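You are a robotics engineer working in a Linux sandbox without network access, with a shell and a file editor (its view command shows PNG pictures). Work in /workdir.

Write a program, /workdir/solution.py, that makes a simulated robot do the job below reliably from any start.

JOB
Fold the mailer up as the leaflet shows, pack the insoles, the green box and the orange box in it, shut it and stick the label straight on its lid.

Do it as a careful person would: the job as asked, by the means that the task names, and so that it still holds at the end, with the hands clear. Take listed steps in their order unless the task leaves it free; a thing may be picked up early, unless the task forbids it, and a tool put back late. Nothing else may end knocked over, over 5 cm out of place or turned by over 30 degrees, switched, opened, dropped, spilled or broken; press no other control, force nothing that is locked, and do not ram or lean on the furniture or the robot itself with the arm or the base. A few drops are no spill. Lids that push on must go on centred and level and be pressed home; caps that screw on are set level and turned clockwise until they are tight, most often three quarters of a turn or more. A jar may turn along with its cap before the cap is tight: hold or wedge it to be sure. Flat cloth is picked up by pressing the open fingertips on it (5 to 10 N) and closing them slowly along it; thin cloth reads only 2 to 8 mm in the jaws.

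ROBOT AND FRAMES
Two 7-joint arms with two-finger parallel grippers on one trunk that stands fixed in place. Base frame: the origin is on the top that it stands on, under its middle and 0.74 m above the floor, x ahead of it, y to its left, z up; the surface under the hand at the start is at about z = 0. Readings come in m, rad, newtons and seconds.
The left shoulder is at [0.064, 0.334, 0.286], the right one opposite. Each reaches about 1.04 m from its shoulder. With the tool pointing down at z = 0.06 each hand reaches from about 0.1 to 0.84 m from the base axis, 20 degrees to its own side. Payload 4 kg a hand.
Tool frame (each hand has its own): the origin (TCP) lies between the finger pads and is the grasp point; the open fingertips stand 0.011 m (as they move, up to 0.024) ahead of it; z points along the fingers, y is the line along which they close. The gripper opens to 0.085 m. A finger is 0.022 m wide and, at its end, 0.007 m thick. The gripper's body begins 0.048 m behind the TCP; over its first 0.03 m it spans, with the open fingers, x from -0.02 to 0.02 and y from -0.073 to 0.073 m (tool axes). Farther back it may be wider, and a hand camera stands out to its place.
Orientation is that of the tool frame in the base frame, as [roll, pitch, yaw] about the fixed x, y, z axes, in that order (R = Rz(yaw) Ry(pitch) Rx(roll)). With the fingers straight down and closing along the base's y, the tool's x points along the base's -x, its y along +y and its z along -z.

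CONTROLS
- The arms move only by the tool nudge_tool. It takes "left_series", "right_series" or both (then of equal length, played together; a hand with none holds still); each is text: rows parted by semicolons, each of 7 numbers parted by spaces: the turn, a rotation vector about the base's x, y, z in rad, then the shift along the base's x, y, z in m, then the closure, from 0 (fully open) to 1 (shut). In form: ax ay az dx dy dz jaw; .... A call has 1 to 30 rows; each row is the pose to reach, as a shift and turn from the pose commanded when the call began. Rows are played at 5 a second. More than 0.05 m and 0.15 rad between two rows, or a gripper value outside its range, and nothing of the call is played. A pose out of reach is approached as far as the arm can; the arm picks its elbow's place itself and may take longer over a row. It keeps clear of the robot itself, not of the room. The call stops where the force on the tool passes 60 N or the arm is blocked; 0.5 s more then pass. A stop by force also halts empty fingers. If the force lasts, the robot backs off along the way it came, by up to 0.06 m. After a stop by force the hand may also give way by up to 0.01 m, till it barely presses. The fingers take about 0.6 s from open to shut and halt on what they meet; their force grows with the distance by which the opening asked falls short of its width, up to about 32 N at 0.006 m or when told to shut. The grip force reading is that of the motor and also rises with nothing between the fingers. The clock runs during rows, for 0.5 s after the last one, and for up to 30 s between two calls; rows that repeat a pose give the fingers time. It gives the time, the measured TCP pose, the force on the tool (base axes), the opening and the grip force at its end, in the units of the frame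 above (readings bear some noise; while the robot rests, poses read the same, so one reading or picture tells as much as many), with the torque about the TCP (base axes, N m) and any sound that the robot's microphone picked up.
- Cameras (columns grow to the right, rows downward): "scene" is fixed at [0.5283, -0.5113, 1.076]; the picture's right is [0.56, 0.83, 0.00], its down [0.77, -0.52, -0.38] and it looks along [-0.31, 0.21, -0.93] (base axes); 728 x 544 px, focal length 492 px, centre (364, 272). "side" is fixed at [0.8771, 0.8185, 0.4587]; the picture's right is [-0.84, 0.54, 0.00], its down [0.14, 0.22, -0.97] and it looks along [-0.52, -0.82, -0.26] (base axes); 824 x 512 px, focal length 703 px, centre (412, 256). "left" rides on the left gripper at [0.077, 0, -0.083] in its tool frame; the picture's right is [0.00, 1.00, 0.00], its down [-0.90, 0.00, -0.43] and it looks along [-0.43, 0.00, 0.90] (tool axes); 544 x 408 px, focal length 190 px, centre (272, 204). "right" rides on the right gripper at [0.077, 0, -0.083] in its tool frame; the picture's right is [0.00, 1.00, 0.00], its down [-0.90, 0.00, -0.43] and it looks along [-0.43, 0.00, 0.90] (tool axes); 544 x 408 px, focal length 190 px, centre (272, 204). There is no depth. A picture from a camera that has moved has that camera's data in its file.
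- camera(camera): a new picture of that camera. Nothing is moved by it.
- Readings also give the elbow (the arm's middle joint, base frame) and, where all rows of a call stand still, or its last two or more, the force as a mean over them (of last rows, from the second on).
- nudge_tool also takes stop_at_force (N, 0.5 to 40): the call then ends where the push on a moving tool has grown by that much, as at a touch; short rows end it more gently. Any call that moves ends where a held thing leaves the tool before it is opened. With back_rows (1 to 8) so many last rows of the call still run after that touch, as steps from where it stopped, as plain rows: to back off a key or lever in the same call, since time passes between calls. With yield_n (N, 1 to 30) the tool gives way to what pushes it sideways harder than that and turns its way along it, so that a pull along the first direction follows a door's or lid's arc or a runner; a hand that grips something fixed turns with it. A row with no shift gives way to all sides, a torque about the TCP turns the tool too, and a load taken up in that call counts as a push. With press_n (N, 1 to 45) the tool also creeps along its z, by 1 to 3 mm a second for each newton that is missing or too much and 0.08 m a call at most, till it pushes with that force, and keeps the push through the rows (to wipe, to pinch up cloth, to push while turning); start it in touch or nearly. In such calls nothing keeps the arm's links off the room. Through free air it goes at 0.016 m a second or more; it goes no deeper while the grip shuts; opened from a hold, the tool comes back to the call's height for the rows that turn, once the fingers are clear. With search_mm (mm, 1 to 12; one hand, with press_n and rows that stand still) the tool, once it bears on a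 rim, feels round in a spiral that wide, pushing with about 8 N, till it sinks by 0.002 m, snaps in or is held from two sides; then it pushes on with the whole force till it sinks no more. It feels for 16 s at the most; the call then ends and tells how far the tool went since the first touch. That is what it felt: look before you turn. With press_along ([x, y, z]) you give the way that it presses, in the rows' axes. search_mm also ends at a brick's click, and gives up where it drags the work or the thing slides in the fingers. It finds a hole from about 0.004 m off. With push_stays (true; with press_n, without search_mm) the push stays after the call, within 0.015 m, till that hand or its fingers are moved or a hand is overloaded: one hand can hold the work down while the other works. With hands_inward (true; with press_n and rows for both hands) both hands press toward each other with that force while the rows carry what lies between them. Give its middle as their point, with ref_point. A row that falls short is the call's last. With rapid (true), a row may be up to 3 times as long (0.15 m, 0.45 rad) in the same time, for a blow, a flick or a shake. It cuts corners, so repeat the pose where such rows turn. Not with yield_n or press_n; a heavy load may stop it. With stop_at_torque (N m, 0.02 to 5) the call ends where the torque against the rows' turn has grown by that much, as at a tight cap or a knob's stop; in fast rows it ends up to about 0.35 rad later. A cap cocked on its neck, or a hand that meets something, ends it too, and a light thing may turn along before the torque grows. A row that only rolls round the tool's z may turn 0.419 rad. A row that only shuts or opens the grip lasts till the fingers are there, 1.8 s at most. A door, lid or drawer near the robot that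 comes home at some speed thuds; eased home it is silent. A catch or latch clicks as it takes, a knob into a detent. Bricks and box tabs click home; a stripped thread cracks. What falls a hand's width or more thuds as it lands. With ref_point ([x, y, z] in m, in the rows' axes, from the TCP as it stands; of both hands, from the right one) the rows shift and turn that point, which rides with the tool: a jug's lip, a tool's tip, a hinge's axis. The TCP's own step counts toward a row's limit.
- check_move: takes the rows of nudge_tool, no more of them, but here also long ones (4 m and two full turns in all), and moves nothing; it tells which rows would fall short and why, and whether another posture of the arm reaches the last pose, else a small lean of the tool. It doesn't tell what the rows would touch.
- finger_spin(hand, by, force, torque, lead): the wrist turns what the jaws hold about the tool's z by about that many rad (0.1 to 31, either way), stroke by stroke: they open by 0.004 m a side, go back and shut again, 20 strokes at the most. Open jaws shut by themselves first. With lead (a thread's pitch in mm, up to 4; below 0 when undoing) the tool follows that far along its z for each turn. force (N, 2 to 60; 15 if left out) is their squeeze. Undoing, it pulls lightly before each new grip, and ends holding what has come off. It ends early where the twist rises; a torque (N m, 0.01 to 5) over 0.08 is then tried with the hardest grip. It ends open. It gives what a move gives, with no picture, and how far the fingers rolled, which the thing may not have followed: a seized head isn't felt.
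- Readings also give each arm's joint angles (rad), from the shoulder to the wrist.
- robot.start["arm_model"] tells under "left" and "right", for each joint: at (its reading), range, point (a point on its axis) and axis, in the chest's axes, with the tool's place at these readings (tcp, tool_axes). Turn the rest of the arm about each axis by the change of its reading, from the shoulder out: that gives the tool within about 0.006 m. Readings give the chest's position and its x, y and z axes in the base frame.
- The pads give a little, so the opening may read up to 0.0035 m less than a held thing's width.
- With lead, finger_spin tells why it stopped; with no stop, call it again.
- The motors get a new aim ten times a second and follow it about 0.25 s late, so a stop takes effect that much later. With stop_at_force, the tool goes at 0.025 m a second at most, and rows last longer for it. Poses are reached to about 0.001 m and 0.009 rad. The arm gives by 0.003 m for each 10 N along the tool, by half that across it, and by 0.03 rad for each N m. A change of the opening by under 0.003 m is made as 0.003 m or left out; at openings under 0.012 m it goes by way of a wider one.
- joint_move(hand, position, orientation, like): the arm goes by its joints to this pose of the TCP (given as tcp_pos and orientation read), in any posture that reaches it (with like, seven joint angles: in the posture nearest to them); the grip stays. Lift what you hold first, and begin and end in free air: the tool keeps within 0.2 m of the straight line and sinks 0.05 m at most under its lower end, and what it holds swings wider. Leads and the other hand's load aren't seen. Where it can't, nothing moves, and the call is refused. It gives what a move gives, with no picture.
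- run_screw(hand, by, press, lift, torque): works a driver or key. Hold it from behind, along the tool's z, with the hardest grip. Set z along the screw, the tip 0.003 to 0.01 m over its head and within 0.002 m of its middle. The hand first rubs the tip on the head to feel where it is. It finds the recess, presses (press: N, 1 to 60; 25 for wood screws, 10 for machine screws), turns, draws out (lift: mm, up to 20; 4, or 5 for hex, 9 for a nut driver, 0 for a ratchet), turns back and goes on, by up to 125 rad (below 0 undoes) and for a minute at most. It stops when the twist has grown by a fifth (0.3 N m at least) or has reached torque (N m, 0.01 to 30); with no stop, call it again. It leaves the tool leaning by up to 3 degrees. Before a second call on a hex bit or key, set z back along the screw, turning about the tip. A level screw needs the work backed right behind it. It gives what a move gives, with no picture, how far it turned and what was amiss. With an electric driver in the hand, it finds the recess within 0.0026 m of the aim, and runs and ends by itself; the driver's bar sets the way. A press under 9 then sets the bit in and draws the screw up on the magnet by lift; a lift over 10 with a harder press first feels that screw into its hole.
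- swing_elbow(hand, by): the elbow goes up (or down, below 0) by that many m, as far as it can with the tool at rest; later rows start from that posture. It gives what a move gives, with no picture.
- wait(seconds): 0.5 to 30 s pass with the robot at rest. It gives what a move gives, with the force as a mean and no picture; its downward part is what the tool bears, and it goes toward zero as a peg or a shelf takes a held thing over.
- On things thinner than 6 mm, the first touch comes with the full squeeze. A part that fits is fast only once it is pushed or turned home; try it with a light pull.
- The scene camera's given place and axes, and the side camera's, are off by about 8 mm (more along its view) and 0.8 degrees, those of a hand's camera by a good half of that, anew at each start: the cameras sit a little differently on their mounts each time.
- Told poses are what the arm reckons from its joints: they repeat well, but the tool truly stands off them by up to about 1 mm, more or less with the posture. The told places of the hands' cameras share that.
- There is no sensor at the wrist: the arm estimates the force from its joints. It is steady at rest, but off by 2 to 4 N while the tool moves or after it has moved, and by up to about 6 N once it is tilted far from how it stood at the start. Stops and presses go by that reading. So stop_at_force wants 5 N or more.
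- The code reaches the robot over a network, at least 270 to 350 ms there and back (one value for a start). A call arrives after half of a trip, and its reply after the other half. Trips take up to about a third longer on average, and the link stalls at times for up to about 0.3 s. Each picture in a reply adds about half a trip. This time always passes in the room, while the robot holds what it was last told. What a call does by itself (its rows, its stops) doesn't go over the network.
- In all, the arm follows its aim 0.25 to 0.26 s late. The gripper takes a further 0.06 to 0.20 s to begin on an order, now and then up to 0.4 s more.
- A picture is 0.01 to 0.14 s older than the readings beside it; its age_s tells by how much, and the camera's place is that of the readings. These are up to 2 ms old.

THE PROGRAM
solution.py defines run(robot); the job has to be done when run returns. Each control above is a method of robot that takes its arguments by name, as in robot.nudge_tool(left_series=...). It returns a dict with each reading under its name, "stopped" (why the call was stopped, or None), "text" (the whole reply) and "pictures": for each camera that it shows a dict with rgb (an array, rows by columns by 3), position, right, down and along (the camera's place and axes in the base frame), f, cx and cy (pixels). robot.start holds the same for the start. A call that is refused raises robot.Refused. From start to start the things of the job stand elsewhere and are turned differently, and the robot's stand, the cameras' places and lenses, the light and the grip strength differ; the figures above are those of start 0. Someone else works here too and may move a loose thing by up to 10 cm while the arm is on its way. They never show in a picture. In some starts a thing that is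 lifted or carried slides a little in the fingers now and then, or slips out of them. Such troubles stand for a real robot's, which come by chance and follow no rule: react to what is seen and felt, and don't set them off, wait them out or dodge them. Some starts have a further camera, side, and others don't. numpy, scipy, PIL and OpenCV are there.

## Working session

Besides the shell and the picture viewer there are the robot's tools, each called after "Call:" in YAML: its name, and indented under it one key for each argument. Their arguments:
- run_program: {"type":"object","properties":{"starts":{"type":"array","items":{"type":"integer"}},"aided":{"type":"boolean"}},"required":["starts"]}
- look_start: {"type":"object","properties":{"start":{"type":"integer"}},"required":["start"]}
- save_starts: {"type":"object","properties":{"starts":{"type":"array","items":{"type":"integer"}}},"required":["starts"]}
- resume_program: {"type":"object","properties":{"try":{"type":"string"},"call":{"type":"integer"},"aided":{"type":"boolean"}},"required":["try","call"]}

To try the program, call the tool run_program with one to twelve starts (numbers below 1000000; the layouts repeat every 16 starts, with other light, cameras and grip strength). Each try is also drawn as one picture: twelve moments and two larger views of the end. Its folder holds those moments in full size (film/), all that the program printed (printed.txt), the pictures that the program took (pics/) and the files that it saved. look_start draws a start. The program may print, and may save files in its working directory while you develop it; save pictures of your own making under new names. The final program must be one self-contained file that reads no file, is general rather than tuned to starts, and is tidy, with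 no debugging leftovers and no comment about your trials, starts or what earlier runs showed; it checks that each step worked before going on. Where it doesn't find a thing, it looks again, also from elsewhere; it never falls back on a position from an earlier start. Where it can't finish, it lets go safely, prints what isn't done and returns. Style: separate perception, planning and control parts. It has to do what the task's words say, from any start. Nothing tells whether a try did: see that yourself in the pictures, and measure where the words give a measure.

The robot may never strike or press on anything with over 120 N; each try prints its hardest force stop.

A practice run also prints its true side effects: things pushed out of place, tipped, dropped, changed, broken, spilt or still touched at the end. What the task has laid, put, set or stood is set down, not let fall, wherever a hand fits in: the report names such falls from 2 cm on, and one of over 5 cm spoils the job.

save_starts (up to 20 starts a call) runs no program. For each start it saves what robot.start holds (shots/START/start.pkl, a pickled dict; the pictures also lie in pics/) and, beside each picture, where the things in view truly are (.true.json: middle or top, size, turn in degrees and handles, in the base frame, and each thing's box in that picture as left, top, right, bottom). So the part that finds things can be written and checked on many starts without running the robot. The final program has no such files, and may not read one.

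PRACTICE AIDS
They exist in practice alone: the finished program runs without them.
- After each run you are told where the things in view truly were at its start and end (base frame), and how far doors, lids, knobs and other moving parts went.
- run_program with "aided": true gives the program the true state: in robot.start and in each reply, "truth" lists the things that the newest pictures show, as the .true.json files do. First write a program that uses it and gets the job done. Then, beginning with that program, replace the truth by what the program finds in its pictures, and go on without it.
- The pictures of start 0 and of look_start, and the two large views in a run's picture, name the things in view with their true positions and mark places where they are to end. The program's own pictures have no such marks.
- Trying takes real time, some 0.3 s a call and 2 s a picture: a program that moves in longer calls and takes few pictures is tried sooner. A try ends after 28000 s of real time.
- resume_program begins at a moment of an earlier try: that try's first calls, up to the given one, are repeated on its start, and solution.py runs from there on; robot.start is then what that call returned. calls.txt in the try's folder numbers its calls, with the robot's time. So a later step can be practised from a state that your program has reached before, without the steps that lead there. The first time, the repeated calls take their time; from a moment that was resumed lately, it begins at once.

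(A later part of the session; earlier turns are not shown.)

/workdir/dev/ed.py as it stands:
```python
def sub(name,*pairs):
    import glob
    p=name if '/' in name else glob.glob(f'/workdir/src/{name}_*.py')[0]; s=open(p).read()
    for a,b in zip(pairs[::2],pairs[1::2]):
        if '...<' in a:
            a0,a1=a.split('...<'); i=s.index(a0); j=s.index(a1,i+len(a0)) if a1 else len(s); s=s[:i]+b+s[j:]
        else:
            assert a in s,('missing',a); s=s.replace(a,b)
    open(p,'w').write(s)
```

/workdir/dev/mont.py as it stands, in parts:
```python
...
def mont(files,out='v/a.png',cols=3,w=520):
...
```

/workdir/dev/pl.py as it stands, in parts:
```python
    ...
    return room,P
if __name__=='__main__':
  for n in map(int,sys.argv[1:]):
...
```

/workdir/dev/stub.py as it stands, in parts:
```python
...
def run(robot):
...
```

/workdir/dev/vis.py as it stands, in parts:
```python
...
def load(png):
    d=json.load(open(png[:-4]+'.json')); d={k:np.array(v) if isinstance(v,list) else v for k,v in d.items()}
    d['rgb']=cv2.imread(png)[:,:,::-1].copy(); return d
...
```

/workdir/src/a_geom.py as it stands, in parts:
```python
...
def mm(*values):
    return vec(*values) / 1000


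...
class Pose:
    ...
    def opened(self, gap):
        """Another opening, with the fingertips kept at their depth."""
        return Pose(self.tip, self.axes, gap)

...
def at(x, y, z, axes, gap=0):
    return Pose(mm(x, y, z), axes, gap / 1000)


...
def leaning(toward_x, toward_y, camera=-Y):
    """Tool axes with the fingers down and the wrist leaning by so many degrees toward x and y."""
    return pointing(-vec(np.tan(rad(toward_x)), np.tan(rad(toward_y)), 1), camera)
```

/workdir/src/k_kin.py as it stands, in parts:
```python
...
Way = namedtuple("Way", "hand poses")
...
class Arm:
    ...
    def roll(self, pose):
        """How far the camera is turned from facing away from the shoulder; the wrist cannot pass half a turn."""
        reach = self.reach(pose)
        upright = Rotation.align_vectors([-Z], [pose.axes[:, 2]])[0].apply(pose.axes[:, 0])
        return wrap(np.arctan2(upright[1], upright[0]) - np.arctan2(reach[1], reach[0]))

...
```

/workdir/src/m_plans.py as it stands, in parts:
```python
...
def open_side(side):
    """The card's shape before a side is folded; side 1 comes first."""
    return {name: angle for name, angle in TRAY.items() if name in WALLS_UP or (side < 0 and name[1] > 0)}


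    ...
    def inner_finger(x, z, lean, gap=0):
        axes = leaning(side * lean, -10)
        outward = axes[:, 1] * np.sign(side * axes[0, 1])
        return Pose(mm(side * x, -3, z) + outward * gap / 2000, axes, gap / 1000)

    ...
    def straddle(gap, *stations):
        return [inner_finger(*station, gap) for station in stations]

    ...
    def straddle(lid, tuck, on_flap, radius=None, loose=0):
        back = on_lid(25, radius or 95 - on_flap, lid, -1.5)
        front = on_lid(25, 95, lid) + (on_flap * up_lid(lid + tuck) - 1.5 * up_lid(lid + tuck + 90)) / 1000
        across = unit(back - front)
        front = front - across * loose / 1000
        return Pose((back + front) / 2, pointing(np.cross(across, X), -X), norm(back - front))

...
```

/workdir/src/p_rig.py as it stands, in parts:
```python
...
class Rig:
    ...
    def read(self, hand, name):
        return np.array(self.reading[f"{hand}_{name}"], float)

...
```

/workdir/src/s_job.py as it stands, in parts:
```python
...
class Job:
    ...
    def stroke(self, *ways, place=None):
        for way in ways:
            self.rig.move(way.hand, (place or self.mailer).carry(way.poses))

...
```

```bash
cd /workdir && PYTHONPATH=dev python3 - <<'EOF'
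from ed import sub
sub('m','(73, 51, 3), (73, 45, -2), (75, 40, -14))]),...<        shapes=[open_side(side)], bearing=[mm(side * 90',
'''(73, 51, 3), (73, 45, -2), (74, 40, -10)), inner_finger(71, 32, -12, 28)]),
        pinch=Way(hand, [0.03, *straddle(0, *[(86, 31, -12)] * 3, (86.5, 31.5, -9), (87, 32, -6), (88, 32.5, -3),
                                         (88.5, 33, 0))]),
        rock_out=Way(hand, [0.03, *straddle(0, (89, 33.5, 3), (89, 34, 6), (88.5, 34.5, 9), (88, 35, 12))]),
        rock_in=Way(hand, [0.03, *straddle(0, (89.5, 33, 0), (90.5, 32, -4), (91.5, 31, -8), (92.5, 30, -12),
                                           (93, 29.5, -14), (93.5, 29, -16))]),
        release=Way(hand, [*[inner_finger(93.5, 29, -16).opened(0.04)] * 3,
                           at(side * 89.5, -3, 122, leaning(0, -10), 40)]),
''')
sub('s','''roll.pinch, roll.rock_out, roll.rock_in, roll.release)''','''roll.pinch)
        if self.rig.read(worker, "width") > 0.0115:
            self.stroke(roll.rock_out)
        self.stroke(roll.rock_in, roll.release)''')
EOF
python3 dev/lg.py 058_54 70-95 B Eb+ Ef+ F O+ T+ I+ L; python3 dev/lg.py 058_53 62-86 B Eb+ Ef+ F O+ T+ I+ L; python3 - <<'EOF'
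import pickle
f=open('/workdir/runs/058_start53/looks.pkl','rb')
try:
    k=0
    while 1:
        l=pickle.load(f); print(k,l['kind'],l['n'],l['tag'],l['pics']); k+=1
except EOFError: pass
EOF
```

```text
## 058_start54
70 leave F=83 B=86 Ef+=-11 Eb+=-16 I+=22
78 clamp.grip F=90
82 bend B=79 Eb+=157
83 crease B=74
84 relax Eb+=92
86 bend Ef+=161
87 crease B=77
88 relax Ef+=93
90 roll.right_back B=86
93 roll.comes B=83
94 roll.raise_wall O+=90 T+=8 I+=31
95 roll.curl T+=83 I+=74
## 058_start53
62 rise F=82 B=87 Ef+=-12 Eb+=-14 I+=23
68 clamp.grip F=90
69 carry B=84
73 bend B=80 Eb+=155
74 crease B=75 Eb+=151
75 relax Eb+=89
77 bend Ef+=166
79 relax Ef+=95
81 roll.right_back B=87
85 roll.raise_wall Eb+=91 O+=90 T+=9 I+=33
86 roll.curl T+=99 I+=55
0 survey 5 survey {'left': 0, 'right': 1, 'scene': 2}
1 mailer 8 lift_edge:worker_comes {'left': 3, 'right': 4}
2 mailer 11 hold:hold {'right': 5}
3 mailer 22 bring:comes {'left': 6, 'right': 7}
4 mailer 27 bring:release {'left': 8, 'right': 9}
5 mailer 31 lift_edge:worker_comes {'left': 10, 'right': 11}
6 mailer 34 hold:hold {'left': 12}
7 mailer 40 fold_back:holder_comes {'left': 13, 'right': 14}
8 mailer 52 step_aside {'left': 15, 'right': 16}
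9 mailer 55 lift_edge:worker_comes {'left': 17, 'right': 18}
10 mailer 58 hold:hold {'left': 19}
11 mailer 67 fold_side {'left': 20, 'right': 21}
12 mailer 71 fold_side:roll.looks {'left': 22}
13 mailer 83 fold_side:roll.looks {'left': 23}
14 mailer 92 fold_side:roll.looks {'left': 24}
15 mailer 99 step_aside {'left': 25, 'right': 26}
16 mailer 102 lift_edge:worker_comes {'left': 27, 'right': 28}
17 mailer 105 hold:hold {'right': 29}
18 mailer 116 fold_side {'left': 30, 'right': 31}
19 mailer 119 fold_side:roll.looks {'right': 32}
20 mailer 129 fold_side:roll.looks {'right': 33}
21 mailer 138 fold_side:roll.looks {'right': 34}
22 mailer 148 step_aside {'left': 35, 'right': 36}
23 insoles 150 pack {'right': 37}
24 insoles 152 pack {'right': 38}
25 mailer 156 pack {'right': 39}
26 mailer 160 pack {'right': 40}
27 green box 162 pack {'right': 41}
28 green box 164 pack {'right': 42}
29 mailer 168 pack {'right': 43}
30 mailer 172 pack {'right': 44}
31 orange box 174 pack {'right': 45}
32 orange box 176 pack {'right': 46}
33 mailer 180 pack {'right': 47}
34 mailer 184 pack {'right': 48}
35 mailer 187 fold_flaps:wall.comes {'left': 49}
36 mailer 193 fold_flaps {'left': 50, 'right': 51}
37 mailer 201 fold_flaps:wing.comes {'left': 52, 'right': 53}
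38 mailer 208 step_aside {'left': 54, 'right': 55}
39 mailer 213 fold_flaps:wall.comes {'right': 56}
40 mailer 217 fold_flaps:wing.comes {'left': 57, 'right': 58}
41 mailer 223 step_aside {'left': 59, 'right': 60}
42 mailer 229 shut:ready {'left': 61, 'right': 62}
43 mailer 233 hold:hold {'left': 63, 'right': 64}
44 mailer 241 shut {'left': 65, 'right': 66}
45 label 244 stick_label:peel.ready {'left': 67}
46 label 246 stick_label:peel.comes {'left': 68}
47 label 249 stick_label:peel.peel {'left': 69}
48 mailer 251 stick_label:other_looks {'right': 70}
49 label 253 stick_label:comes {'left': 71}
50 label 254 stick_label:comes {'right': 72}
51 label 256 stick_label:lay {'left': 73}
52 label 257 stick_label:lay {'right': 74}
53 mailer 265 stick_label:inspect {'left': 75, 'right': 76}
```

```bash
cd /workdir && cat > dev/ds.py <<'EOF'
"""dataset of looks"""
import pickle,glob,json,cv2,numpy as np,os
def code(parts='a-j'):
    G={}; exec(compile(''.join(open(f).read() for f in sorted(glob.glob(f'/workdir/src/[{parts}]_*.py'))),'SRC','exec'),G); return G
def load(png):
    d=json.load(open(png[:-4]+'.json')); d['rgb']=cv2.imread(png)[:,:,::-1].copy(); d['file']=png; return d
def looks(run):
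    d=glob.glob('/workdir/runs/'+run.replace('_','_start'))[0] if '/' not in run else run; P=[p for p in sorted(glob.glob(d+'/pics/*.png')) if '/000_' not in p]; L=[]
    with open(d+'/looks.pkl','rb') as f:
        try:
            while 1: l=pickle.load(f); l['files']={c:P[k] for c,k in l['pics'].items()}; l['dir']=d; L.append(l)
        except EOFError: pass
    return L
RUNS=[d for d in sorted(glob.glob('/workdir/runs/05[568]_*')) if os.path.exists(d+'/looks.pkl')]
if __name__=='__main__':
    import sys; from mont import mont
    L=looks(sys.argv[1]); F=[]
    for a in sys.argv[4:]:
        k=int(a.rstrip('lrs')); F+=[f for c,f in L[k]['files'].items() if a[-1].isdigit() or c[0]==a[-1]]
    mont(F,cols=int(sys.argv[2]),w=int(sys.argv[3]))
EOF
python3 dev/ds.py 058_53 4 480 0 1 2 3 4 5 6 7 8l; cat runs/058_start53/pics/001_left.json; ls runs/058_start53/pics | head -12
```

```text
000_left.json
000_left.png
000_right.json
000_right.png
000_scene.json
000_scene.png
000_side.json
000_side.png
005_left.json
005_left.png
006_right.json
006_right.pngcat: runs/058_start53/pics/001_left.json: No such file or directory
```

View /workdir/v/a.png

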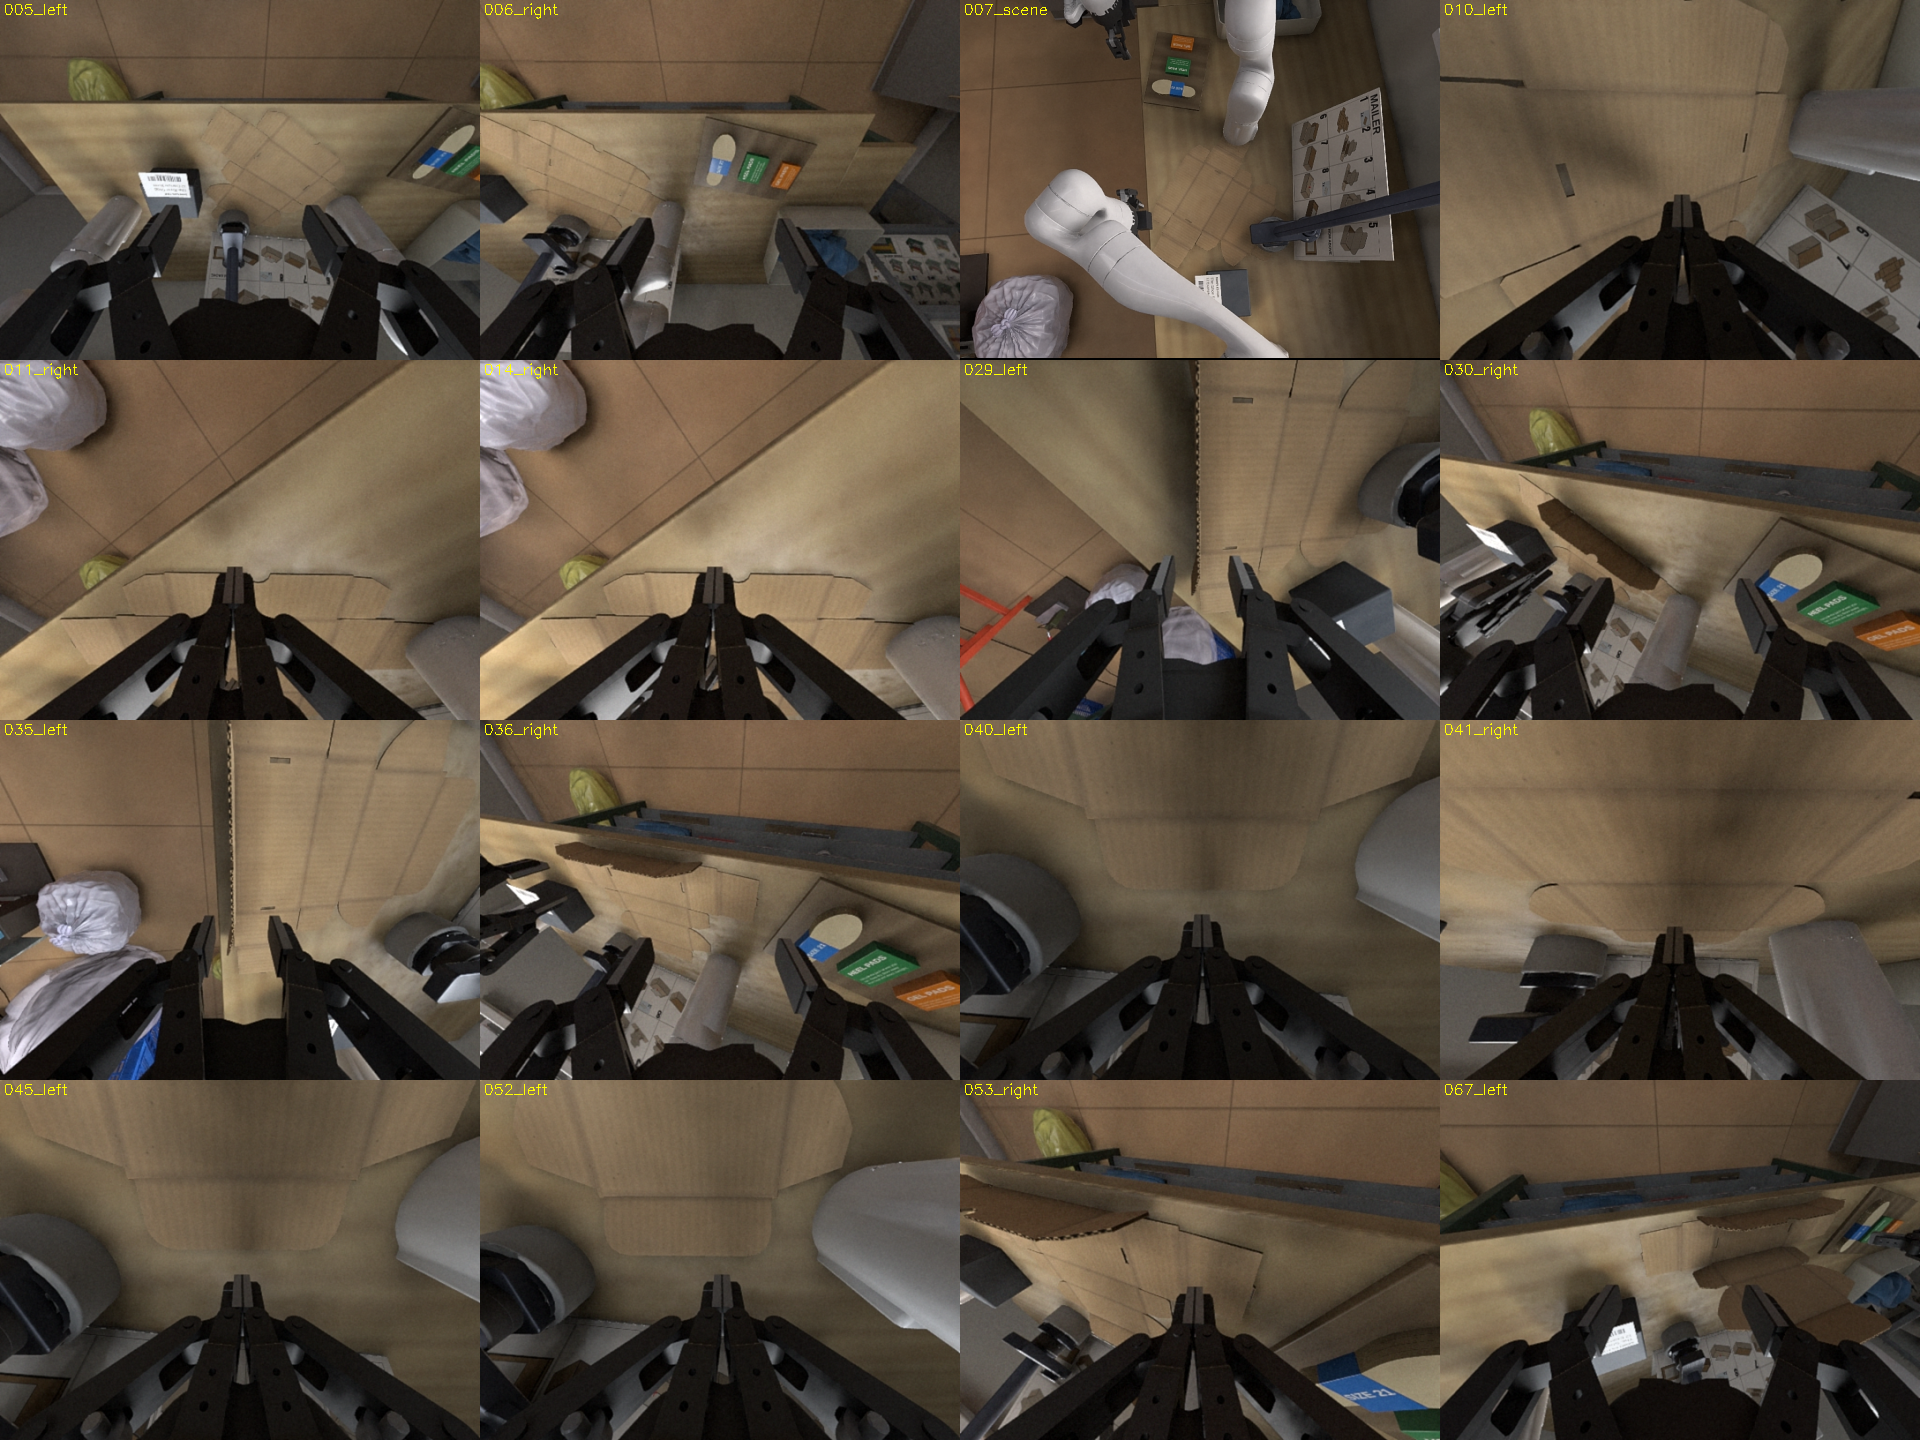

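```bash
cd /workdir && python3 dev/ds.py 058_53 4 480 8r 9 11 12 13 14 15 16 18 19 20; cat runs/058_start53/pics/005_left.json
```

```text
{"position": [0.4337, -0.02, 0.37], "right": [-0.0008, -1.0, 0.0008], "down": [-0.8132, 0.0011, 0.582], "along": [-0.582, -0.0001, -0.8132], "f": 189.6, "cx": 272.0, "cy": 204.0, "age_s": 0.026}
```

View /workdir/v/a.png

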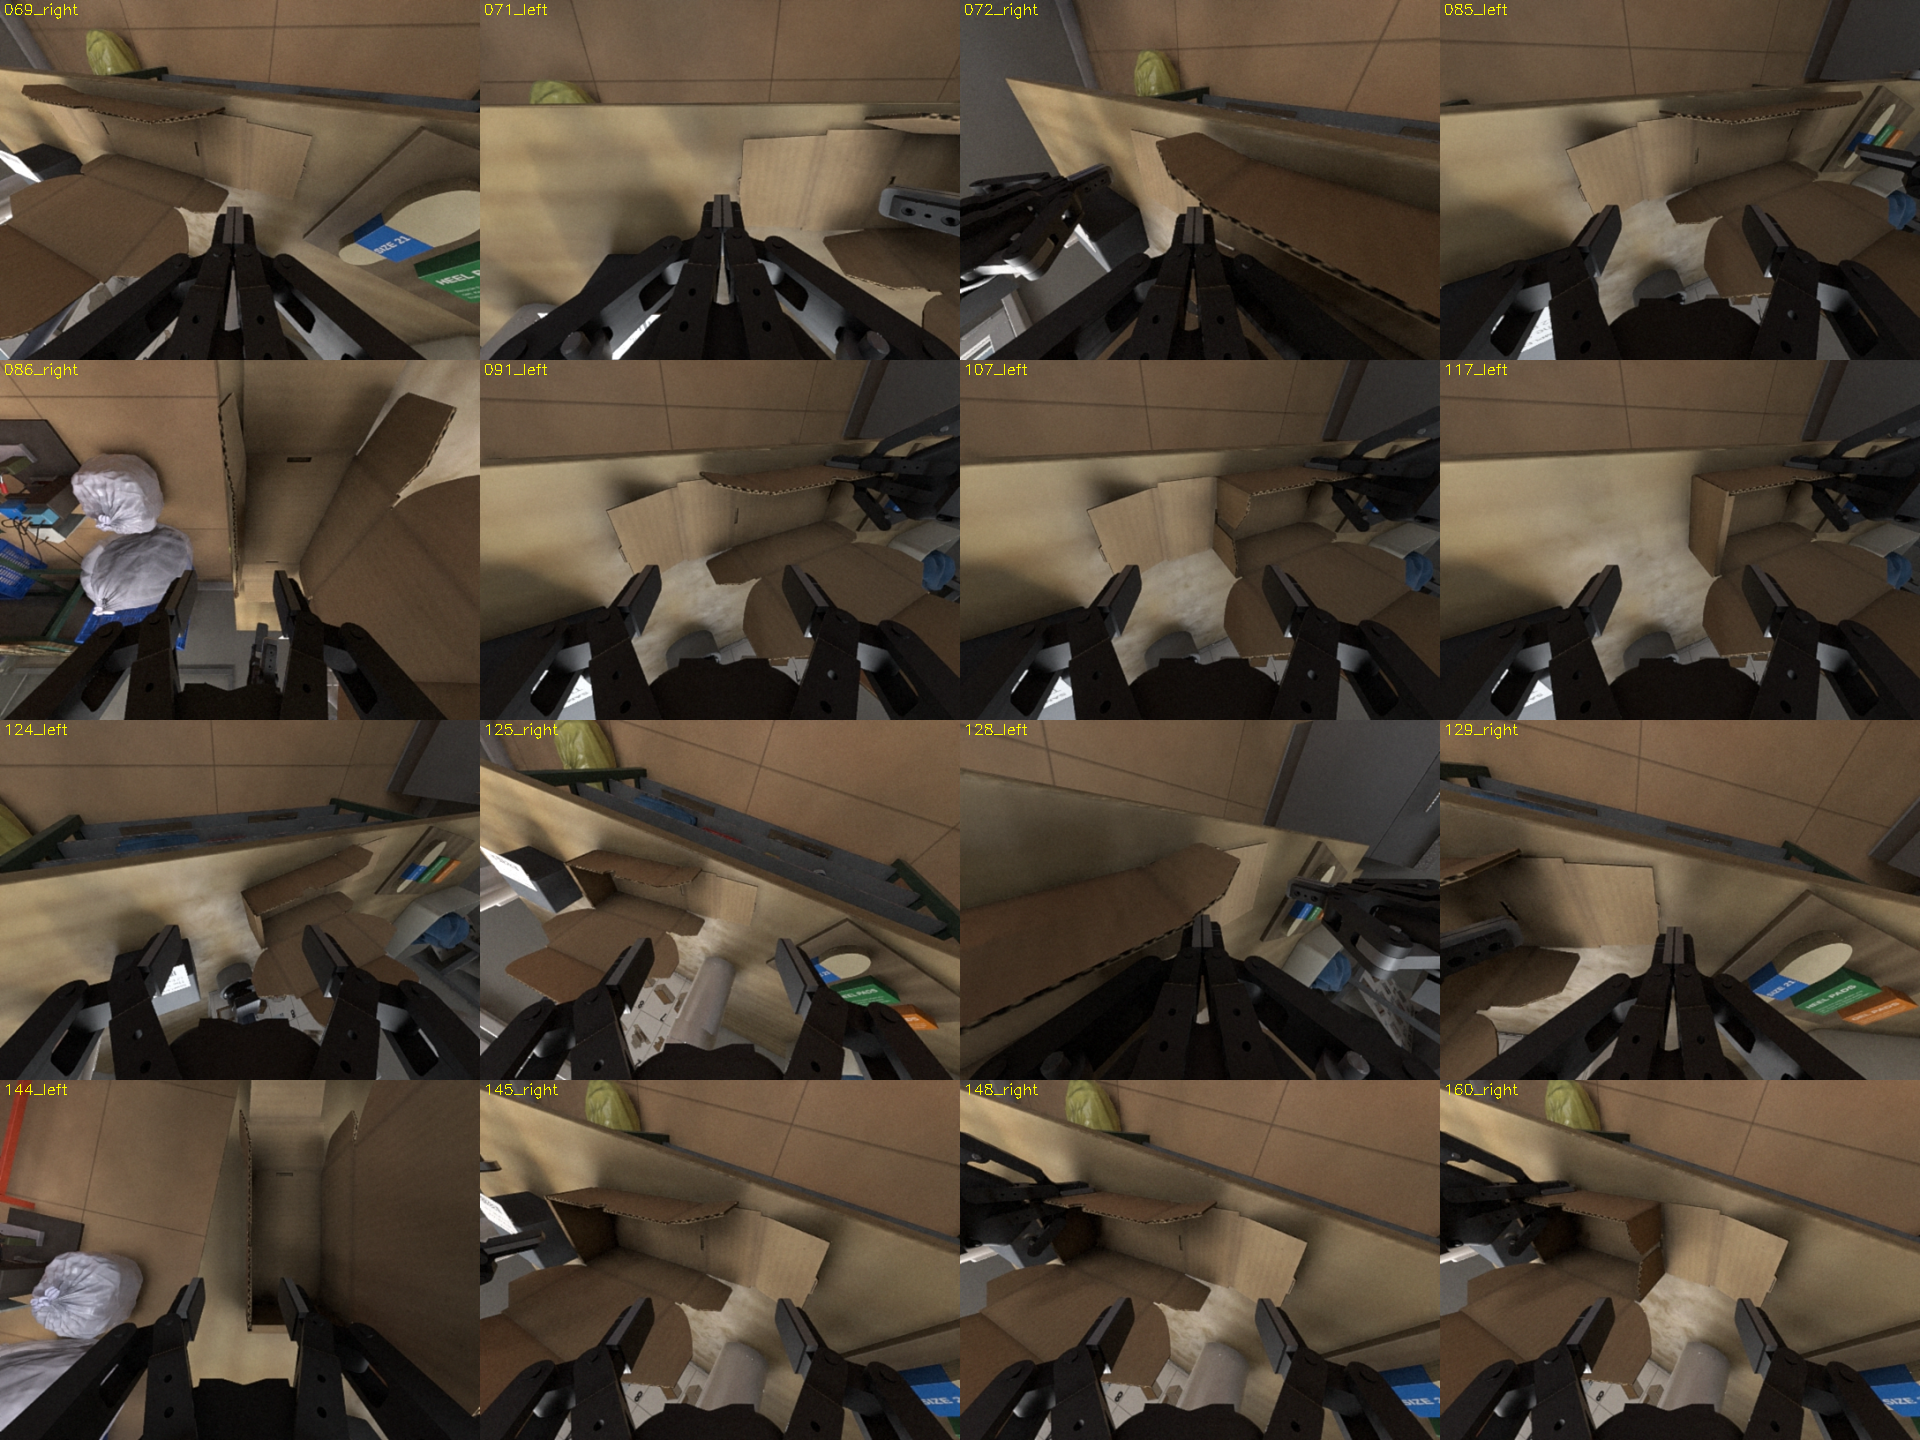

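```bash
cd /workdir && python3 dev/ds.py 058_53 5 400 21 22 23 24 25 26 29 34 35 36 37 39 40 41 42 44 48
```

```text
(no output)
```

View /workdir/v/a.png

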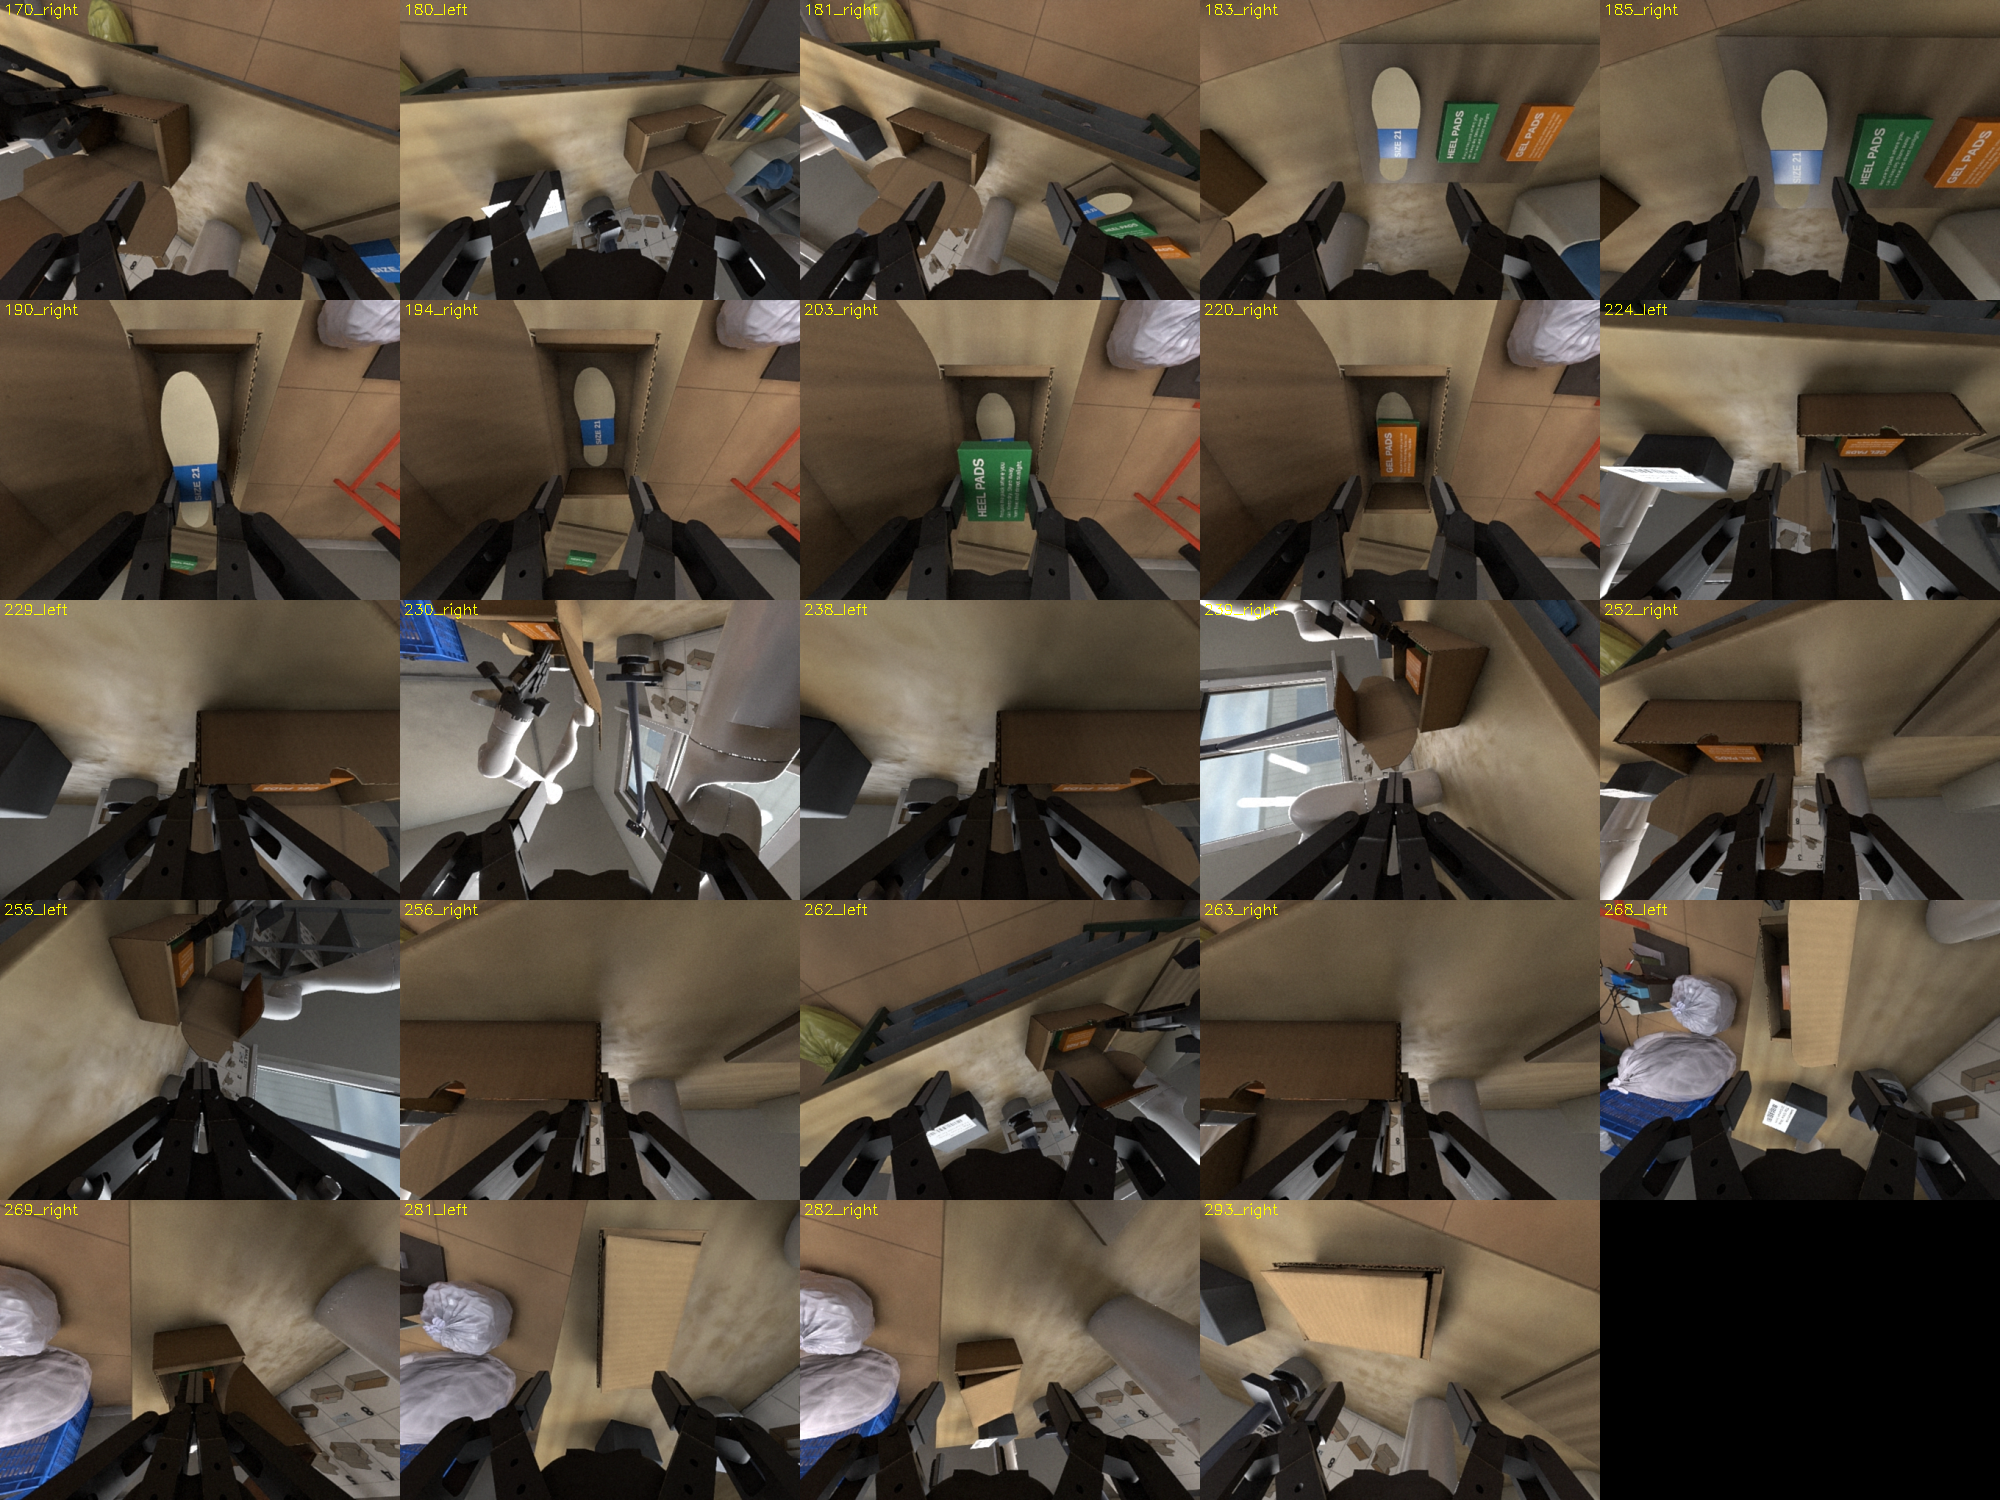

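```bash
cd /workdir && cat > /tmp/c.py <<'EOF'
import sys; sys.path.insert(0,'dev')
from ds import *
ims=[]
for r,k,c in (('058_53',0,'left'),('058_48',0,'left'),('058_49',0,'left'),('058_55',0,'right'),('058_53',5,'left'),('058_50',9,'left'),('058_52',12,'left'),('058_59',16,'right')):
    im=cv2.imread(looks(r)[k]['files'][c])[:300]; f=np.log(cv2.GaussianBlur(im.astype(np.float32),(0,0),0.8)+4)
    c=f[...,2]-f[...,1]-0.4*(f[...,1]-f[...,0]); c=np.uint8(np.clip((c-np.median(c[120:230]))*1200+128,0,255))
    ims.append(np.vstack([im,cv2.cvtColor(c,cv2.COLOR_GRAY2BGR)]))
cv2.imwrite('v/a.png',np.vstack([np.hstack(ims[:4]),np.hstack(ims[4:])]))
EOF
python3 /tmp/c.py
```

```text
Traceback (most recent call last):
  File "/tmp/c.py", line 5, in <module>
    im=cv2.imread(looks(r)[k]['files'][c])[:300]; f=np.log(cv2.GaussianBlur(im.astype(np.float32),(0,0),0.8)+4)
                  ~~~~~~~~~~~~~~~~~~~~^^^
KeyError: 'right'
```

View /workdir/v/a.png

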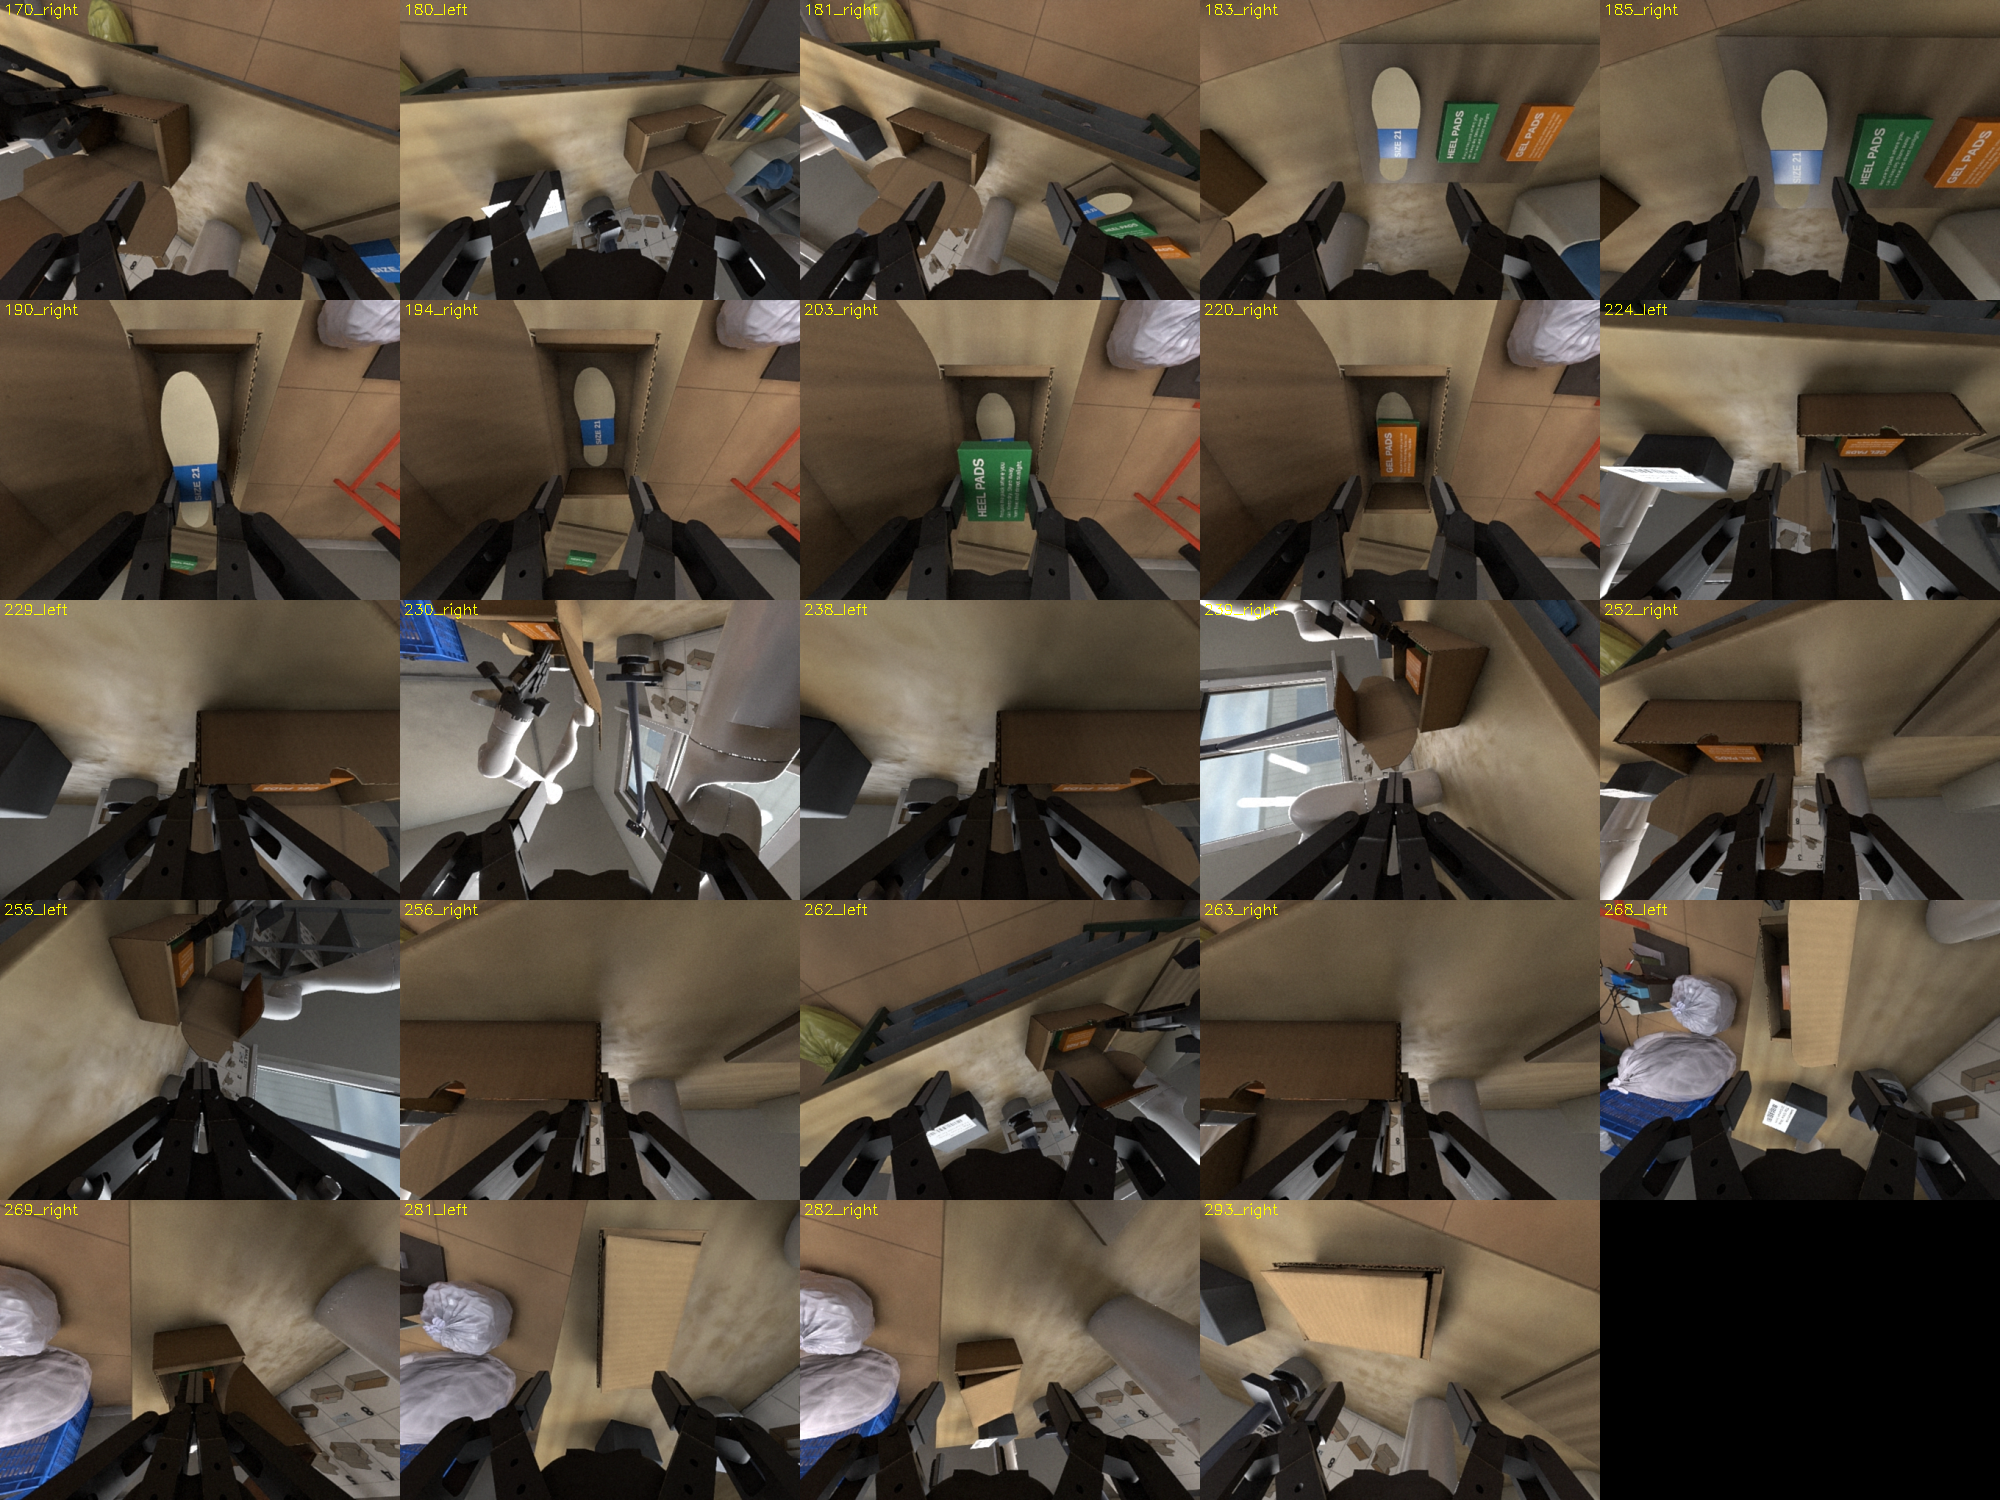

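```bash
cd /workdir && rm v/a.png; sed -i "s/('058_59',16,'right')/('058_48',16,'right')/" /tmp/c.py && python3 /tmp/c.py
```

```text
(no output)
```

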